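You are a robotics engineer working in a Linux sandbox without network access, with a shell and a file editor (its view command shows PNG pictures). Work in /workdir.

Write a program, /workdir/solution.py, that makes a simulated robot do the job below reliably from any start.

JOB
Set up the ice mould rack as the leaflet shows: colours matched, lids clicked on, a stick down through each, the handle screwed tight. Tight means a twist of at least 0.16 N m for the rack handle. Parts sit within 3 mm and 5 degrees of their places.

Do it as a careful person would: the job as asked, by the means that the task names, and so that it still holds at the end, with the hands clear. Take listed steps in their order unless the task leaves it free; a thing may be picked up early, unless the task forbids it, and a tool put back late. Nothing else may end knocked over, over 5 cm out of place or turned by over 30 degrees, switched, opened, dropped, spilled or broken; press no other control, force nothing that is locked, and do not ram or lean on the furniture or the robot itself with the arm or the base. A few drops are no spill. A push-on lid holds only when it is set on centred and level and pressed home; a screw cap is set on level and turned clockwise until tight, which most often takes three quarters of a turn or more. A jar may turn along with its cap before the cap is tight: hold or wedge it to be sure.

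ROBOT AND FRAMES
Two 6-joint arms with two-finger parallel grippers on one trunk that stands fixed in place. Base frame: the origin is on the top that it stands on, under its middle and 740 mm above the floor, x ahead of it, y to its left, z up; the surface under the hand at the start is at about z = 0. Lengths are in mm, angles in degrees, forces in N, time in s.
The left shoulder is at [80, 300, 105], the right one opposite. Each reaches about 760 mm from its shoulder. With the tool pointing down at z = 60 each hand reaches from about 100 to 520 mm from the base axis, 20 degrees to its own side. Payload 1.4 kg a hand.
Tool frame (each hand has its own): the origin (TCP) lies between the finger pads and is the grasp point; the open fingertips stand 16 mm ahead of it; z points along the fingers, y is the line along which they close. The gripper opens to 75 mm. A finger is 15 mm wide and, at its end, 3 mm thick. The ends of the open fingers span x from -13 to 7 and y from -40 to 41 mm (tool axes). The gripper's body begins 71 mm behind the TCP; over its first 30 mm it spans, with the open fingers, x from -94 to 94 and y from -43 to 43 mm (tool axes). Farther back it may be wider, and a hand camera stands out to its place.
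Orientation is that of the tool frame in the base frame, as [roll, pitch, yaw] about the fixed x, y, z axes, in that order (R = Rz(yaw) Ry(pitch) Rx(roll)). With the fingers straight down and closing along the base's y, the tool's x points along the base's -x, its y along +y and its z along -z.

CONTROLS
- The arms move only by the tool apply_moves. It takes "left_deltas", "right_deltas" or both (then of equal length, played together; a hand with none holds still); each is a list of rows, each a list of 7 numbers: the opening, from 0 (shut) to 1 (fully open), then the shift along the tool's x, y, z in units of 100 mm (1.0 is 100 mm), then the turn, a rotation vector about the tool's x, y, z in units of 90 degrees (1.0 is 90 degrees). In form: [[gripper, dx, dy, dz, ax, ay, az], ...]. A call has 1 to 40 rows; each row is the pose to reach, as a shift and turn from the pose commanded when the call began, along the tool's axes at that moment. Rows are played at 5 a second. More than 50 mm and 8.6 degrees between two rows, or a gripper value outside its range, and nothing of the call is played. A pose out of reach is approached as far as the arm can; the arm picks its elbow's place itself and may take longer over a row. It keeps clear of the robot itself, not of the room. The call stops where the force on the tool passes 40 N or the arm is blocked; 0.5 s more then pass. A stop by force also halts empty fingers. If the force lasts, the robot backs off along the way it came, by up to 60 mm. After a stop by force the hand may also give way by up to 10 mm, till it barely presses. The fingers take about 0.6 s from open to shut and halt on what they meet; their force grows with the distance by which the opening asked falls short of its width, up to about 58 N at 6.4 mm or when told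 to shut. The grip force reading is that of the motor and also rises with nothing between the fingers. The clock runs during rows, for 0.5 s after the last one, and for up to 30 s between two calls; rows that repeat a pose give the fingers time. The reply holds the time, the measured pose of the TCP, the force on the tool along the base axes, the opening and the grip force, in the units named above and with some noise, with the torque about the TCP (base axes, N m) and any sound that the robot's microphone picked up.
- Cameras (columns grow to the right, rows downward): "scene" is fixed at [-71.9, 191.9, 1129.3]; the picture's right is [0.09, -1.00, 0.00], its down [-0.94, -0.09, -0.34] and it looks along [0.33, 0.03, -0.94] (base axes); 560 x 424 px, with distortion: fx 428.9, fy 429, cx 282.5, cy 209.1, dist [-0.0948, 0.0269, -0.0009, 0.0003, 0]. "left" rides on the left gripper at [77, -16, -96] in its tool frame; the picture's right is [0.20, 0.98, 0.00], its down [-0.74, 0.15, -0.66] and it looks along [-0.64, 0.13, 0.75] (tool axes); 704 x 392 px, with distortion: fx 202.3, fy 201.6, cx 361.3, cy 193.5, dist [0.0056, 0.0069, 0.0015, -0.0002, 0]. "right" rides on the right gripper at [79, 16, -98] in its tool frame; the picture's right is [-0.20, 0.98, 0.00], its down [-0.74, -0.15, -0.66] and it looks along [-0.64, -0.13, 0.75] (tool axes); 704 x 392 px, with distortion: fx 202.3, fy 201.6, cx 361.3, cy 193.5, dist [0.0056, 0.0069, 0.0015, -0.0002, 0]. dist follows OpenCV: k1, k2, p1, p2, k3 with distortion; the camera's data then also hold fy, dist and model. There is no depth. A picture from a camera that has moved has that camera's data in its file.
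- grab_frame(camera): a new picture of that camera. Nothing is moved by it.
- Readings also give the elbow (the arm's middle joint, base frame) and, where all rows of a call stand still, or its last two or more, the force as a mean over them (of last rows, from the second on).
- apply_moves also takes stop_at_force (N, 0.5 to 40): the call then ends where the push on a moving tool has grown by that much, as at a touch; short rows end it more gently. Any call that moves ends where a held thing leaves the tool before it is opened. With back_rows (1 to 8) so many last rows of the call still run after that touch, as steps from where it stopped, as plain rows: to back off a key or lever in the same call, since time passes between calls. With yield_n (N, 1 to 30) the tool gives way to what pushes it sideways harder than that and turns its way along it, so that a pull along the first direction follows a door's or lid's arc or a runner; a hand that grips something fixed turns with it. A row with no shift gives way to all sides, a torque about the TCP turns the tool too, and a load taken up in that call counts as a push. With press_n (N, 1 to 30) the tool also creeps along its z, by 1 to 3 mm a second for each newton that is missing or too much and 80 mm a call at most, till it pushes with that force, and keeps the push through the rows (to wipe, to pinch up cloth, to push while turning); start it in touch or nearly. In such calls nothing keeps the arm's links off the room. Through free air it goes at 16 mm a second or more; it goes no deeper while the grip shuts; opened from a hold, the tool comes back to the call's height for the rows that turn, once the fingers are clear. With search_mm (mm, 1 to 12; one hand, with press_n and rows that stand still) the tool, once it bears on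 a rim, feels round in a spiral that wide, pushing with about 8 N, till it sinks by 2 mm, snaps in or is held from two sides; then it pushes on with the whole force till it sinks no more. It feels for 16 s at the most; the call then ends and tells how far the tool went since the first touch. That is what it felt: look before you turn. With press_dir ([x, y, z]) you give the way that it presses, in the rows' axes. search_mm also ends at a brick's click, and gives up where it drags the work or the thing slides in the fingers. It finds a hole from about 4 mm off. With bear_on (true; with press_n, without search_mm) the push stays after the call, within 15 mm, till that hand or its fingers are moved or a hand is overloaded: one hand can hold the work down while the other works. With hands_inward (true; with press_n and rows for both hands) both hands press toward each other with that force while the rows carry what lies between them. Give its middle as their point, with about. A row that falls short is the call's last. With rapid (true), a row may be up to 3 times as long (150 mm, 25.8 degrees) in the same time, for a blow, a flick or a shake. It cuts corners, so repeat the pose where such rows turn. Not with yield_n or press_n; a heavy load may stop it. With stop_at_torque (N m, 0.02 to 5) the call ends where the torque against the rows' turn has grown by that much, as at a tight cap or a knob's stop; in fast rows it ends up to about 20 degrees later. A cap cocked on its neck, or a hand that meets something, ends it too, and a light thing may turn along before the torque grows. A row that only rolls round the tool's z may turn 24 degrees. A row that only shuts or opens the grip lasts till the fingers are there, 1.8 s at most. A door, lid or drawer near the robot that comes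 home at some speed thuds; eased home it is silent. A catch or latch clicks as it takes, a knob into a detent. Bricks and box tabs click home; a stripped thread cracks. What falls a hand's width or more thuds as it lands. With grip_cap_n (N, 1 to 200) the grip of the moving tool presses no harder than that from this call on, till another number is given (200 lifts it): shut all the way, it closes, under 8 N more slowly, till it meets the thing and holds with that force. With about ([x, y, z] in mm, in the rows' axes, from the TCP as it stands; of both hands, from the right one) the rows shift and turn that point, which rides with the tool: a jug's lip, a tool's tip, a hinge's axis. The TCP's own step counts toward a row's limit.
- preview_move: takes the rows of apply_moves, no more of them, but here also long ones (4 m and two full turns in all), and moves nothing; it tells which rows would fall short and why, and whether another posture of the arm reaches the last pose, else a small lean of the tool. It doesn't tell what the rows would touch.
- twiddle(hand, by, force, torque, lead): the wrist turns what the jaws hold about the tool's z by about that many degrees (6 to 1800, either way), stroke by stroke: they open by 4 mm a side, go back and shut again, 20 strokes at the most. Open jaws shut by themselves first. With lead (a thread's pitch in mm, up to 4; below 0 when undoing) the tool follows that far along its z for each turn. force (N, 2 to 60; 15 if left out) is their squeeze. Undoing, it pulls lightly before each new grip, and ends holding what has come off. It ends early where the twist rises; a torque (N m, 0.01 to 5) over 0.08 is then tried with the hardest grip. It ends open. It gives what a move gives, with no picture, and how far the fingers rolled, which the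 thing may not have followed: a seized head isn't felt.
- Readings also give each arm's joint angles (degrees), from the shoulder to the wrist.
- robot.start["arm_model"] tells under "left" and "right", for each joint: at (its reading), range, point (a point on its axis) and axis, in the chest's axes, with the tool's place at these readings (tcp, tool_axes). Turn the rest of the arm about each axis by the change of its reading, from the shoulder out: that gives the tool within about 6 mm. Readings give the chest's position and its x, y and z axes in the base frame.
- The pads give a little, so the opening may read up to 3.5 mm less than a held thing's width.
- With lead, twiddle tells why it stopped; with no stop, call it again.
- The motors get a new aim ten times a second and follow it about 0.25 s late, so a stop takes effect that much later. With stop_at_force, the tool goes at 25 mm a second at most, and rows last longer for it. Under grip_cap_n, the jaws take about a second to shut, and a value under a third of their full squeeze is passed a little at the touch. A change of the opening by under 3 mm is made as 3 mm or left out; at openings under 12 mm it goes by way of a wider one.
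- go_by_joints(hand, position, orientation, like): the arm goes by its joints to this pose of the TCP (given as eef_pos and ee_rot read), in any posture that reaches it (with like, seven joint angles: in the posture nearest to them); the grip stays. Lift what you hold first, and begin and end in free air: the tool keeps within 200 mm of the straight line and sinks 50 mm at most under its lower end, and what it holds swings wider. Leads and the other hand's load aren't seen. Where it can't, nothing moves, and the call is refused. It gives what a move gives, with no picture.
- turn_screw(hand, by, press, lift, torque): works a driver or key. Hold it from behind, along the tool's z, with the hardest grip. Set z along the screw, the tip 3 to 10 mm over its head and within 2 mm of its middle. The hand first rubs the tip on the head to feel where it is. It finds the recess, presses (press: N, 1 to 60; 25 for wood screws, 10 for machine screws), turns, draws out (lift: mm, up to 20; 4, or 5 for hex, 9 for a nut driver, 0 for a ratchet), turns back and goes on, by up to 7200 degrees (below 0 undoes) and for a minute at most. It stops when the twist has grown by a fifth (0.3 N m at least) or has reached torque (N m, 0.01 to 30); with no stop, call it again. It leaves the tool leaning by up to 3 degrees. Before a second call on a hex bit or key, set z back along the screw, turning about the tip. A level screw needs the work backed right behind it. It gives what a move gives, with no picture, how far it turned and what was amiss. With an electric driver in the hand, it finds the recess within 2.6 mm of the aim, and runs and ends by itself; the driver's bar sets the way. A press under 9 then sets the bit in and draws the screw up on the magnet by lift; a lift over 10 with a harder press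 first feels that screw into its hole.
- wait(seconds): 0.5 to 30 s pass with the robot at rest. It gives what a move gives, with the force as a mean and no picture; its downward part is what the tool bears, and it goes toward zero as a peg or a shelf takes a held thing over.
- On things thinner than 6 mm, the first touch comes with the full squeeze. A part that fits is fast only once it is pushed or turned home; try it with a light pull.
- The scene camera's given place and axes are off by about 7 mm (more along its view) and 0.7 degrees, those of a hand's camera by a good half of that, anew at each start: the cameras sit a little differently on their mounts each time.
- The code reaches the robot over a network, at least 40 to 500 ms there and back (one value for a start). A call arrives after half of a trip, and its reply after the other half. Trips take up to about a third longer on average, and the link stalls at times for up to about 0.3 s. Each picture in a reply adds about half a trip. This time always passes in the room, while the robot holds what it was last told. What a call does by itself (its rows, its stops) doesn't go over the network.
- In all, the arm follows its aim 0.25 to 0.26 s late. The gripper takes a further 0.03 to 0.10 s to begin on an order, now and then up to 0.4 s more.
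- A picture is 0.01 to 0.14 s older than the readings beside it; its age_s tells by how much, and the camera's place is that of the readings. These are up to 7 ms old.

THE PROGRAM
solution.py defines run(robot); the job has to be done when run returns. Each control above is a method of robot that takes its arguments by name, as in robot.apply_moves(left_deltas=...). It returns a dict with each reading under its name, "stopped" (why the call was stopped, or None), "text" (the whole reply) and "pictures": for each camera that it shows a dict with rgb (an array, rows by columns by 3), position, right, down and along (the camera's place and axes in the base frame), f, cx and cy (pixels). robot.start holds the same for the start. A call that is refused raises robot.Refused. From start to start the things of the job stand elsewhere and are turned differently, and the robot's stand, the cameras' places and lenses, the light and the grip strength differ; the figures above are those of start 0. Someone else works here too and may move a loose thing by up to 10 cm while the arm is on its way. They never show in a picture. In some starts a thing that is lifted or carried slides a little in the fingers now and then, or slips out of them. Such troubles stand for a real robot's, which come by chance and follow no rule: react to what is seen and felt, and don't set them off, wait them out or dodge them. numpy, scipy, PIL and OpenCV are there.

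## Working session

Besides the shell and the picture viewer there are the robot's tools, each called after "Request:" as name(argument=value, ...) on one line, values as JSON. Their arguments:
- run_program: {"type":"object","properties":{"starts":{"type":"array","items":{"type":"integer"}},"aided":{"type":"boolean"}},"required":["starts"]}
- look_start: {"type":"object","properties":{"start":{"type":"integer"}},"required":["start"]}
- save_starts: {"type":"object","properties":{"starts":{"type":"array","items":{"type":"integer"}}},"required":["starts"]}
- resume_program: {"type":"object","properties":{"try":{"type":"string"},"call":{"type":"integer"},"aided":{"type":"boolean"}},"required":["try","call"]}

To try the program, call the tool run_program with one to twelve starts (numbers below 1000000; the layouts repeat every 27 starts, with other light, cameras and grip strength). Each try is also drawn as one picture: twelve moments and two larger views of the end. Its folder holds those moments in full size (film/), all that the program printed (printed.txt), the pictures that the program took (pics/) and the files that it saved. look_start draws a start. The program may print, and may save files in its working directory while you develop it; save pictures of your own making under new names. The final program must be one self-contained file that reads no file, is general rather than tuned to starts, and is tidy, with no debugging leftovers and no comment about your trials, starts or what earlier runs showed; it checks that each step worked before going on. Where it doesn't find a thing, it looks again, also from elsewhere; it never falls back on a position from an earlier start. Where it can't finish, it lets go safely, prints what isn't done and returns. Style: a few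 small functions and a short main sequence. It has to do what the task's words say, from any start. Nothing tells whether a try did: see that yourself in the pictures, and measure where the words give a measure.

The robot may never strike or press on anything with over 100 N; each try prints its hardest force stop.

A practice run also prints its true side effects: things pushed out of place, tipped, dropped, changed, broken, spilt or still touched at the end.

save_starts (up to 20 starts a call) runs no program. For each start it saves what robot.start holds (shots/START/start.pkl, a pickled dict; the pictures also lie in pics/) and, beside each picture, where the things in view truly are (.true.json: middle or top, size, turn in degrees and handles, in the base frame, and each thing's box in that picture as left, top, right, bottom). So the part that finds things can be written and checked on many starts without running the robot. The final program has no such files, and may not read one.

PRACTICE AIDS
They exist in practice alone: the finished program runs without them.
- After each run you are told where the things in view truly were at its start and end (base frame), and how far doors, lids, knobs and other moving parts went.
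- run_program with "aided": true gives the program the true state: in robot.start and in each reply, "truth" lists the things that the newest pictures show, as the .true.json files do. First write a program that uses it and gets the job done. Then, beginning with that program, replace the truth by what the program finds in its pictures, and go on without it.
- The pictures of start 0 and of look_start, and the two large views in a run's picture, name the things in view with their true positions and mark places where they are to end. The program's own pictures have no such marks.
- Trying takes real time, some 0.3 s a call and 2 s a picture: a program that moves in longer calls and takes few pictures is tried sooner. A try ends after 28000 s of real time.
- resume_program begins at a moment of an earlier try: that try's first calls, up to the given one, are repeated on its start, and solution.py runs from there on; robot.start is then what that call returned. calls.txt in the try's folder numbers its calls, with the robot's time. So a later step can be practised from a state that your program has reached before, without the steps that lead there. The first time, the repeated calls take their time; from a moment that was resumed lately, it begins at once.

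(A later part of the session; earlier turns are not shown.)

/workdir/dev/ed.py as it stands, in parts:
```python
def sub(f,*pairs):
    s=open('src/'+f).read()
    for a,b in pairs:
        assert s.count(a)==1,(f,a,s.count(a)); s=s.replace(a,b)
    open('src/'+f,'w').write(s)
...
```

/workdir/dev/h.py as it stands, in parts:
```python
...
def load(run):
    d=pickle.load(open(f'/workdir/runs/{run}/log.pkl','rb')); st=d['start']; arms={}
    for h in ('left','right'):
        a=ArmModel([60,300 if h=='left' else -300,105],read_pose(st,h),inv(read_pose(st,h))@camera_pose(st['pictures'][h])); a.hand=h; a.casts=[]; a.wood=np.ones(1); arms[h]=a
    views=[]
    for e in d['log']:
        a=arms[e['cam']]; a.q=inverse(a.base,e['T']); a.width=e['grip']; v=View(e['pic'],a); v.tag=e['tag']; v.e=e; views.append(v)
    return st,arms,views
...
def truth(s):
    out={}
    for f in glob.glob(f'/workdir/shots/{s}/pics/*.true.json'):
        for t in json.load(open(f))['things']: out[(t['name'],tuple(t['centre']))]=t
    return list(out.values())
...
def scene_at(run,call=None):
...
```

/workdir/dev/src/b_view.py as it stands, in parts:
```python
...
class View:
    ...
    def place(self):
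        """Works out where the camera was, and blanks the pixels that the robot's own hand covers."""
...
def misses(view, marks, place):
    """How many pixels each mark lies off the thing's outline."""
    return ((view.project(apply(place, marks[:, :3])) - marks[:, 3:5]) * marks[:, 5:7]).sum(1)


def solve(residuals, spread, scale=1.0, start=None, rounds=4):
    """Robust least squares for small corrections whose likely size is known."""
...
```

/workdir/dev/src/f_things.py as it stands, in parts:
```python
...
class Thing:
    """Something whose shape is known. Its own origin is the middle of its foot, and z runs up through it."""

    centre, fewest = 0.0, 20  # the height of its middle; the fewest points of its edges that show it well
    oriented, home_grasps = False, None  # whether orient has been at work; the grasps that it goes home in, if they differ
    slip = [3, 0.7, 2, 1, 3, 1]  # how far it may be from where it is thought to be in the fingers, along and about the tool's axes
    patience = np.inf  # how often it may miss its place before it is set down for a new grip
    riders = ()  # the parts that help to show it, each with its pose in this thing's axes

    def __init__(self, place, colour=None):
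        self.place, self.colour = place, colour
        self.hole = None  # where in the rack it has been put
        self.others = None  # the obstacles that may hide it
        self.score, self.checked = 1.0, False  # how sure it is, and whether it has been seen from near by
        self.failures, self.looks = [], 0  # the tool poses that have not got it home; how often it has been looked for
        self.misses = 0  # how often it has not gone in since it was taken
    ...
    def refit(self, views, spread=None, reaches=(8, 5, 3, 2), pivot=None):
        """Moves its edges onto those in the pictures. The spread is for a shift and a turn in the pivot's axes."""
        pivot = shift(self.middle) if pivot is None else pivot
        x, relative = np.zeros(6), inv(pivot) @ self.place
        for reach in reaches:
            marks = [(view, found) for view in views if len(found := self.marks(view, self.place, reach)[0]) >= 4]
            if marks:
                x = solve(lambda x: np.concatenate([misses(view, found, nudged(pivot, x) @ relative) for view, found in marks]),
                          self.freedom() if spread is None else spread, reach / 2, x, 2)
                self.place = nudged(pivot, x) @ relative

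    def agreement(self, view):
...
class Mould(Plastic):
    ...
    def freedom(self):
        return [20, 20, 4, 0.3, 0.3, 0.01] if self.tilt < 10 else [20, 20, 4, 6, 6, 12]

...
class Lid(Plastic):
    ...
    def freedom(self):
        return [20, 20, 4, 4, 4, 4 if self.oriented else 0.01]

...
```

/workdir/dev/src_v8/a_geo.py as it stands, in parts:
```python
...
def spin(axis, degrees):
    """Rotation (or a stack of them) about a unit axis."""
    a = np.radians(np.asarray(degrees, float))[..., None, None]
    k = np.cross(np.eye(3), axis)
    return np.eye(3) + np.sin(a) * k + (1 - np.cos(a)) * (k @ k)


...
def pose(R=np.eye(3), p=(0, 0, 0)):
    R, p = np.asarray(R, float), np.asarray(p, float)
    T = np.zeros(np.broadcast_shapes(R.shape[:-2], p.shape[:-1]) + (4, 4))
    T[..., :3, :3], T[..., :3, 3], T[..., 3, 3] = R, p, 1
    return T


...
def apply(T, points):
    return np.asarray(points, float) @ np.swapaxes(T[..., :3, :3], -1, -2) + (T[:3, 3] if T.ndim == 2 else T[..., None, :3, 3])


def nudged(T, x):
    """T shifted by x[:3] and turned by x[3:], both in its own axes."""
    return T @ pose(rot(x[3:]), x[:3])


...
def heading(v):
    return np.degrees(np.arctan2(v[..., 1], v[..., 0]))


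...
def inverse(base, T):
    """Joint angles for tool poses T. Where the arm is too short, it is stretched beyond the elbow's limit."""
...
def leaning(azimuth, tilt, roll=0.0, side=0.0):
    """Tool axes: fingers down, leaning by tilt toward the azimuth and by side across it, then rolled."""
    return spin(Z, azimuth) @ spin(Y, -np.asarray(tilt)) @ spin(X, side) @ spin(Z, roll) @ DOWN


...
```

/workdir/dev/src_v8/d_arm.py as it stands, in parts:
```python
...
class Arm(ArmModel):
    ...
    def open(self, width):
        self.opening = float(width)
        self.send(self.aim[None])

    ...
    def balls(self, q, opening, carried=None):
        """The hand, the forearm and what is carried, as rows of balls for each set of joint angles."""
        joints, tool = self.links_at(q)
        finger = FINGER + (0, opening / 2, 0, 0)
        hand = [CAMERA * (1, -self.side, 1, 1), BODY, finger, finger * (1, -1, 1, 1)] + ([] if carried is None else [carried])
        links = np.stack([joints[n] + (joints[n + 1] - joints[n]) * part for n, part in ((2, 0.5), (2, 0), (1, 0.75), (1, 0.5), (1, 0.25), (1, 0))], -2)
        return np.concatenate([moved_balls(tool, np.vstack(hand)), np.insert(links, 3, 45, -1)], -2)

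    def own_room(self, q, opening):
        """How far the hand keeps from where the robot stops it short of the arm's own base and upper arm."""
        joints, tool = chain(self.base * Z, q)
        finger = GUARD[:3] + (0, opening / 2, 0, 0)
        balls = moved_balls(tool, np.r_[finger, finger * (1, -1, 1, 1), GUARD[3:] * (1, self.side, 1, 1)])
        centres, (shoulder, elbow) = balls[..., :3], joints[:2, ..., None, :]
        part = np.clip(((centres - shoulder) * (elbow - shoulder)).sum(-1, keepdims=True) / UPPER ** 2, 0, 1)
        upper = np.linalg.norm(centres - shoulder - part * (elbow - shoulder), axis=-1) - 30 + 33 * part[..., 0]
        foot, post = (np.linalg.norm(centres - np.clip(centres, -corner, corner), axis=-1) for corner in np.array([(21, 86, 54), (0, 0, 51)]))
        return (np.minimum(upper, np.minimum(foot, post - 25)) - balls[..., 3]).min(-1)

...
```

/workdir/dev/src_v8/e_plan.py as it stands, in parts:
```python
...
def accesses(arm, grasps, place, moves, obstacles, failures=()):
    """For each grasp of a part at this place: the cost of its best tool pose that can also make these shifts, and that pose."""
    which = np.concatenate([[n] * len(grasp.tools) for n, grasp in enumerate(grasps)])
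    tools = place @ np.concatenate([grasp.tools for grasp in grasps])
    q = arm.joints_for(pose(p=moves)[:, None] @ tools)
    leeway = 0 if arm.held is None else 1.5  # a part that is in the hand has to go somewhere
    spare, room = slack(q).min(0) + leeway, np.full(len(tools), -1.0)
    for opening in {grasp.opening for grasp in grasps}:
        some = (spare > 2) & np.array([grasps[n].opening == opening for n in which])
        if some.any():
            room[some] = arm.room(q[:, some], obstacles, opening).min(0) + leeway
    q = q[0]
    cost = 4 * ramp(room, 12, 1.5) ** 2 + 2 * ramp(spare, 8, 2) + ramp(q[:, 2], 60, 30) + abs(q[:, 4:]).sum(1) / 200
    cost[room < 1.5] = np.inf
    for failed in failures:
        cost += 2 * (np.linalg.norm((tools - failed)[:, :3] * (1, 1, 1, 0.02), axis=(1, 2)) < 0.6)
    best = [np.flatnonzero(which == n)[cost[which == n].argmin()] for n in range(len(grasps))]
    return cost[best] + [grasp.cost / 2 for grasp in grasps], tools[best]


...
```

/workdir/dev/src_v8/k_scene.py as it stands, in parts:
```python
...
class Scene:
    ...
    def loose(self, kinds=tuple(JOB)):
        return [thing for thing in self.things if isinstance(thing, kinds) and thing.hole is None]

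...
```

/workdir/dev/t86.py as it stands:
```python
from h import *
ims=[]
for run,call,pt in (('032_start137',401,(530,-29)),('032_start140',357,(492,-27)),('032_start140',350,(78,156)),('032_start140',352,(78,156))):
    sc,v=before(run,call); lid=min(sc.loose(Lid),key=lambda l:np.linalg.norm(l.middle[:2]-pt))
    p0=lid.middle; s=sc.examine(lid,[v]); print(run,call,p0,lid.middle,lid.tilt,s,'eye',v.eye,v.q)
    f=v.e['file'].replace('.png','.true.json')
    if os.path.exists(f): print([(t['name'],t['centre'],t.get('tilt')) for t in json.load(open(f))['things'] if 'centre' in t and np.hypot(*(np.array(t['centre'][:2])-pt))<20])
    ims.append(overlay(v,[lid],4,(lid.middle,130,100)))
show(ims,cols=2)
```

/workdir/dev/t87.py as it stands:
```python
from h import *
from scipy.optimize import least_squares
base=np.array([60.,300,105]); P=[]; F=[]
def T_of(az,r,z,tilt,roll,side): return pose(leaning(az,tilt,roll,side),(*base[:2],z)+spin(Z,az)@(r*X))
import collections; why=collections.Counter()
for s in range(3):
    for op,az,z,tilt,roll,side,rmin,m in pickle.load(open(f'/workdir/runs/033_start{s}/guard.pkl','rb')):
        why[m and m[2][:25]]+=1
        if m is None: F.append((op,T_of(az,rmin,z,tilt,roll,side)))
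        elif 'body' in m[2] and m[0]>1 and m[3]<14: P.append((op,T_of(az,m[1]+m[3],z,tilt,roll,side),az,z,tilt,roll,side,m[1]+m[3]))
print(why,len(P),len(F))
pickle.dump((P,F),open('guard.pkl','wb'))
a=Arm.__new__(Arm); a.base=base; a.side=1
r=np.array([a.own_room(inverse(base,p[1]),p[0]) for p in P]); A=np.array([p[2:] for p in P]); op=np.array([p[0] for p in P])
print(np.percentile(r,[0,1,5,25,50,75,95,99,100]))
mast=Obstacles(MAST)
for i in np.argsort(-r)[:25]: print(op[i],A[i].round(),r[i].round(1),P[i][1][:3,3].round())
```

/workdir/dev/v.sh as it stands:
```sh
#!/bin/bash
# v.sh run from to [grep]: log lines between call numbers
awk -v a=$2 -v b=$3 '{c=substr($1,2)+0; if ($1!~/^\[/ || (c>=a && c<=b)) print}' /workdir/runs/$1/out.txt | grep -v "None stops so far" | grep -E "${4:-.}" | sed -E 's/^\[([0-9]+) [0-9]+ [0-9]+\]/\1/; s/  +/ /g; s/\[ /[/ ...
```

```bash
cd /workdir/dev; cat > t90.py <<'E'
from h import *
base=np.array([60.,300,105])
def T_of(az,r,z,tilt,roll,side): return pose(leaning(az,tilt,roll,side),(*base[:2],z)+spin(Z,az)@(r*X))
n=0
for s in range(3):
    for op,az,z,tilt,roll,side,rmin,m in pickle.load(open(f'/workdir/runs/033_start{s}/guard.pkl','rb')):
        if m and 'joint' in m[2]:
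            n+=1
            if n%3==0 or '4' in m[2]: print(m[0],m[2][:11],m[3],m[4],inverse(base,T_of(az,m[1],z,tilt,roll,side)).round(), inverse(base,T_of(az,m[1]+m[3],z,tilt,roll,side)).round())
sc=scene_at('032_start132',641); print(sc.arms[0].aim, sc.arms[0].errors)
d=pickle.load(open('/workdir/shots/0/start.pkl','rb')); print([j['range'] for j in d['arm_model']['left']['joints']] if 'joints' in d['arm_model']['left'] else d['arm_model']['left'])
E
python3 t90.py;  W=170 ./v.sh 032_start132 622 664 | grep -v " fed" | head -30
```

```text
1 joint 6 at  237.0 71.0 [-124.   17.  114.   59.   23.   83.] [-115.   75.   14.   97.   24.   93.]
1 joint 6 at  279.0 90.0 [-119.   -4.  127.   38.  -10.   63.] [-118.   70.   14.   77.  -11.   64.]
1 joint 6 at  229.0 74.0 [-100.    9.  100.   77.   -8.  109.] [-98.  66.  14. 107.  -8. 110.]
1 joint 4 at  302.0 73.0 [-116.  -22.  123.   51.  -15.  112.] [-116.   61.   14.   78.  -15.  112.]
1 joint 6 at  282.0 79.0 [-118.   27.   94.   79.   -9.   95.] [-116.   76.   14.  110.   -9.   96.]
1 joint 6 at  157.0 59.0 [-82. -32. 150.  20. -20. 107.] [-84.   6. 121.  10. -19. 106.]
1 joint 6 at  240.0 64.0 [126.  -5. 117.  57.  -6. -91.] [121.  63.  16.  90.  -5. -97.]
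1 joint 4 at  317.0 96.0 [108. -15. 149.  11.  37. -72.] [115.  52.  60.  28.  32. -65.]
1 joint 4, 6  245.0 80.0 [-120.  -23.  145.   17.   -6.   60.] [-118.   31.   87.   21.   -7.   62.]
1 joint 6 at  217.0 63.0 [ 104.   -3.  135.   35.    8. -110.] [ 102.   43.   72.   52.    8. -112.]
1 joint 6 at  235.0 77.0 [-119.    5.  125.   43.   17.   78.] [-112.   58.   43.   70.   15.   86.]
1 joint 6 at  262.0 82.0 [-113.   -9.  136.   29.  -16.   75.] [-114.   50.   56.   50.  -16.   74.]
1 joint 6 at  183.0 72.0 [  84.  -15.  127.   47.   11. -107.] [  83.   25.   83.   51.   11. -107.]
1 joint 6 at  142.0 64.0 [  71.  -32.  148.   22.   18. -107.] [  72.    3.  122.   13.   18. -106.]
1 joint 6 at  238.0 86.0 [-88.  12. 116.  55. -21. 101.] [-90.  73.  14.  95. -21. 100.]
1 joint 4 at  187.0 48.0 [-31.  38.  94.  87. -31. -80.] [-39.  80.  14. 121. -36. -88.]
1 joint 6 at  227.0 81.0 [104.  18. 109.  64. -11. -90.] [ 98.  74.  14. 102. -12. -96.]
[  65.26  -19.79  148.7    47.65  -28.47 -116.  ] [ 0.   -0.19  0.14  2.2   1.94 -1.22  0.   -0.    0.74 -0.34 -1.46 -5.85 -0.3   0.07  0.06]
{'at': [0.53, 25.26, 0.01, 76.15, 79.89, 89.73, 0.56], 'range': [[-148.0, 173.0], [-88.0, 118.0], [0.0, 0.0], [2.0, 175.0], [-88.0, 88.0], [2.0, 178.0], [-118.0, 118.0]], 'point': [[60.0, 300.0, -40.9], [80.0, 299.8, 0.0], [80.0, 299.8, 0.0], [192.7, 298.8, 238.8], [444.7, 296.4, 249.1], [482.5, 296.1, 174.2], [442.2, 296.3, 139.8]], 'axis': [[0.0, 0.0, -1.0], [0.0092, 1.0, 0.0], [0.0, 0.0, 0.0], [0.0092, 1.0, 0.0], [0.0092, 1.0, 0.0], [0.9997, -0.0092, -0.0228], [0.0228, 0.0044, 0.9997]], 'slides': [False, False, False, False, False, False, False], 'tcp': [395.2, 295.7, 9.9], 'tool_axes': [[-0.9997, -0.0006, 0.0228], [-0.0007, 1.0, -0.0044], [-0.0228, -0.0044, -0.9997]]}
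625 slid 0.00
628 PLACED stick 2
628 choose handle [250.1 415.4 29. ] 82.92 left 0 6
630 check handle [247.5 418.2 22.9] 82.47 0.71
630 choose handle [247.6 418. 23.7] 84.51 left 0 6
632 hover handle [0.4 0.7 -2.2 -0.8 -0.2 0.1] 0.61
640 >> apply_moves None left hand out of reach, approached as far as the arm can: row 1 (row 1: joint 6 at its end (1 is at the shoulder); short by 13.0 mm and 1.0 degree
640 TROUBLE the arm fell short
640 choose handle [249.7 415.7 23.5] 84.27 left 0 6
642 check handle [247.8 417. 23.3] 83.96 0.69
642 choose handle [247.8 417. 23.7] 84.58 left 0 6
644 hover handle [0.7 -1.3 -1.8 -1.4 -0.4 0.1] 0.59
652 >> apply_moves None left hand out of reach, approached as far as the arm can: row 1 (row 1: joint 6 at its end (1 is at the shoulder); short by 13.0 mm and 1.0 degree
652 TROUBLE the arm fell short
652 choose handle [249.6 415.7 23.5] 84.18 left 0 6
654 check handle [247.7 416.7 23.3] 83.78 0.68
654 choose handle [247.9 416.6 23.7] 84.54 left 0 6
656 hover handle [0.4 -1.6 -1.6 -1.2 -0.2 0.1] 0.61
663 >> apply_moves None left hand out of reach, approached as far as the arm can: row 1 (row 1: joint 6 at its end (1 is at the shoulder); short by 4.0 mm and 1.0 degrees
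663 TROUBLE the arm fell short
663 choose handle [249.5 416. 23.5] 84.30 left 0 6
```

```bash
cd /workdir/dev; cat > /tmp/e.py <<'E'
from ed import *
sub('f_things.py',
('''                x = solve(lambda x: np.concatenate([misses(view, found, nudged(pivot, x) @ relative) for view, found in marks]),
                          self.freedom() if spread is None else spread, reach / 2, x, 2)
                self.place = nudged(pivot, x) @ relative
''','''                x = solve(lambda x: self.misfit(marks, nudged(pivot, x) @ relative), self.freedom() if spread is None else spread, reach / 2, x, 2)
                self.place = nudged(pivot, x) @ relative

    def misfit(self, marks, place):
        """How far the marks in each view lie off its edges if it has this pose, and how far it then reaches into the table."""
        sunk = min([0] + [apply(place, corners)[:, 2].min() for corners in self.pieces])
        return np.concatenate([misses(view, found, place) for view, found in marks] + [np.full(8, sunk)])
'''),
('''    riders = ()  #''','''    pieces = ()  # the corners of its convex pieces
    riders = ()  #'''))
sub('e_plan.py',
('''    for failed in failures:
        cost += 2 * (np.linalg.norm((tools - failed)[:, :3] * (1, 1, 1, 0.02), axis=(1, 2)) < 0.6)
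''','''    unlike = np.linalg.norm((tools[:, None] - np.reshape(failures, (-1, 4, 4)))[..., :3, :] * (1, 1, 1, 0.02), axis=(2, 3))
    cost += np.where((unlike < 0.3).sum(1) < 2, 2 * (unlike < 0.6).sum(1), np.inf)
'''))
sub('d_arm.py',
('''        foot, post = (np.linalg.norm(centres - np.clip(centres, -corner, corner), axis=-1) for corner in np.array([(21, 86, 54), (0, 0, 51)]))
        return (np.minimum(upper, np.minimum(foot, post - 25)) - balls[..., 3]).min(-1)''',
'''        foot, post, mast = (np.linalg.norm(centres - np.clip(centres, middle - corner, middle + corner), axis=-1)
                            for middle, corner in np.array([(0 * Z, (21, 86, 54)), (0 * Z, 51 * Z), (self.base * (-1, -1, 0), 30 * Z)]))
        return (np.min([upper, foot, post - 25, mast - 44], 0) - balls[..., 3]).min(-1)'''),
("short of the arm's own base and upper arm.\"\"\"","short of the mast, the arm's own base and its upper arm.\"\"\""))
E
PYTHONPATH=. python3 /tmp/e.py; python3 t87.py | head -6; python3 t86.py; cat > t91.py <<'E'
from h import *
sc=scene_at('030_start122'); 
print([(str(p),p.middle.round(),round(p.tilt),round(heading(p.place[:3,2]))) for p in sc.loose((Mould,Handle))], sc.rack.place[:2,3], sc.fixed[-1][0][:3,3])
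print([(t['name'],t['centre'],t.get('yaw'),t.get('tilt')) for t in truth(14) if 'green ice' in t['name']])
E
python3 t91.py
```

```text
Counter({'the arm would meet the ro': 794, None: 59, 'joint 6 at its end (1 is ': 43, 'joint 4 at its end (1 is ': 3, 'joint 4, 6 at its end (1 ': 1}) 652 59
[-20.39  -8.37  -5.31  -1.65   0.41   2.75   7.22  13.46  19.42]
31 [-71.  18. -22. -69.  13. 287.] 19.4 [154.  29.  18.]
66 [-86.  70.   0. 112.  17. 283.] 17.2 [81. 18. 70.]
75 [ -26.   14.    7. -113.   -8.  163.] 16.7 [207. 229.  14.]
31 [-70.  22. -29. -98.  17. 268.] 15.9 [150.  48.  22.]
032_start137 401 [533.03 -30.23   7.42] [530.01 -28.64   3.41] 3.85668795830433 0.9024726073320072 eye [500.19  25.65 203.71] [22.51 53.97 32.59 83.23  3.3  99.01]
032_start140 357 [495.43 -30.94   8.24] [492.3  -27.08   8.73] 2.1054048094754405 0.9269296254263633 eye [465.82  25.17 201.67] [24.34 43.19 53.33 75.25  0.77 99.44]
032_start140 350 [ 78.08 157.8   10.82] [ 78.29 156.11  10.47] 1.2597646201757122 0.6630893718066473 eye [ 21.37 145.88 196.75] [-62.03 -26.63 131.15  73.94  -2.19 -61.79]
032_start140 352 [ 78.75 156.29   7.92] [ 78.25 155.81  12.35] 1.0453988214309626 0.8335345133738332 eye [ -6.33 162.   141.12] [-77.01 -24.83 139.96  62.45   4.49 -60.52]
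[('green mould', array([382., 165.,  23.]), 83, -85), ('green mould', array([141., 301.,  24.]), 86, 178), ('handle', array([269., 273.,  26.]), 86, -81), ('purple mould', array([ 631., -273.,   22.]), 96, -86), ('purple mould', array([367., 538.,  33.]), 91, -167), ('orange mould', array([ 602., -336.,   28.]), 106, 5)] [285.64 102.58] [505.28 106.35  -1.8 ]
[('green ice mould', [381.0, 172.0, 21.0], 17.0, 85), ('green ice mould', [148.0, 296.0, 21.0], 92.0, 85)]
```

```bash
cd /workdir/dev; ls; wc -l src/*; cat b.sh
```

```text
a.png
b.png
b.sh
cal0.py
cal1.py
cal2.py
e1.py
e10.py
e11.py
e12.py
e13.py
e14.py
e15.py
e16.py
e17.py
e18.py
e19.py
e2.py
e20.py
e21.py
e22.py
e23.py
e24.py
e25.py
e3.py
e4.py
e5.py
e6.py
e7.py
e8.py
e9.py
ed.py
fit.pkl
fit2.pkl
fr.py
ft.sh
guard.pkl
gx.pkl
h.py
kin.py
m.py
mot.py
o1.txt
o2.txt
obs.pkl
parts0.pkl
prevB.pkl
recal.pkl
selfx.pkl
sheet.py
sheet0.png
sheet1.png
sheet2.png
sheet3.png
sheet4.png
src
src_v1
src_v2
src_v3
src_v4
src_v5
src_v6
src_v7
src_v8
sticks.pkl
t0.py
t1.py
t10.py
t11.py
t12.py
t13.py
t14.py
t15.py
t16.py
t17.py
t18.py
t19.py
t2.py
t20.py
t21.py
t22.py
t23.py
t24.py
t25.py
t26.py
t27.py
t28.py
t29.py
t3.py
t30.py
t31.py
t32.py
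t33.py
t34.py
t35.py
t36.py
t37.py
t38.py
t39.py
t4.py
t40.py
t41.py
t42.py
t43.py
t44.py
t45.py
t46.py
t47.py
t48.py
t49.py
t5.py
t50.py
t51.py
t52.py
t53.py
t54.py
t55.py
t56.py
t57.py
t58.py
t59.py
t6.py
t60.py
t61.py
t62.py
t63.py
t64.py
t65.py
t66.py
t67.py
t68.py
t69.py
t7.py
t70.py
t71.py
t72.py
t73.py
t74.py
t75.py
t76.py
t77.py
t78.py
t8.py
t80.py
t81.py
t82.py
t83.py
t84.py
t85.py
t86.py
t87.py
t88.py
t89.py
t9.py
t90.py
t91.py
tr.py
v.sh
ws.py
x_dev.py
x_mot.py
   195 src/a_geo.py
   195 src/b_view.py
    76 src/c_room.py
   210 src/d_arm.py
    60 src/e_plan.py
   377 src/f_things.py
   126 src/g_find.py
    66 src/h_table.py
   129 src/k_scene.py
    90 src/l_survey.py
   100 src/m_ways.py
   495 src/n_job.py
  2119 total
#!/bin/bash
cd /workdir; cat dev/src/[a-w]_*.py dev/x_dev.py dev/$1.py > solution.py; python3 -m py_compile solution.py
```

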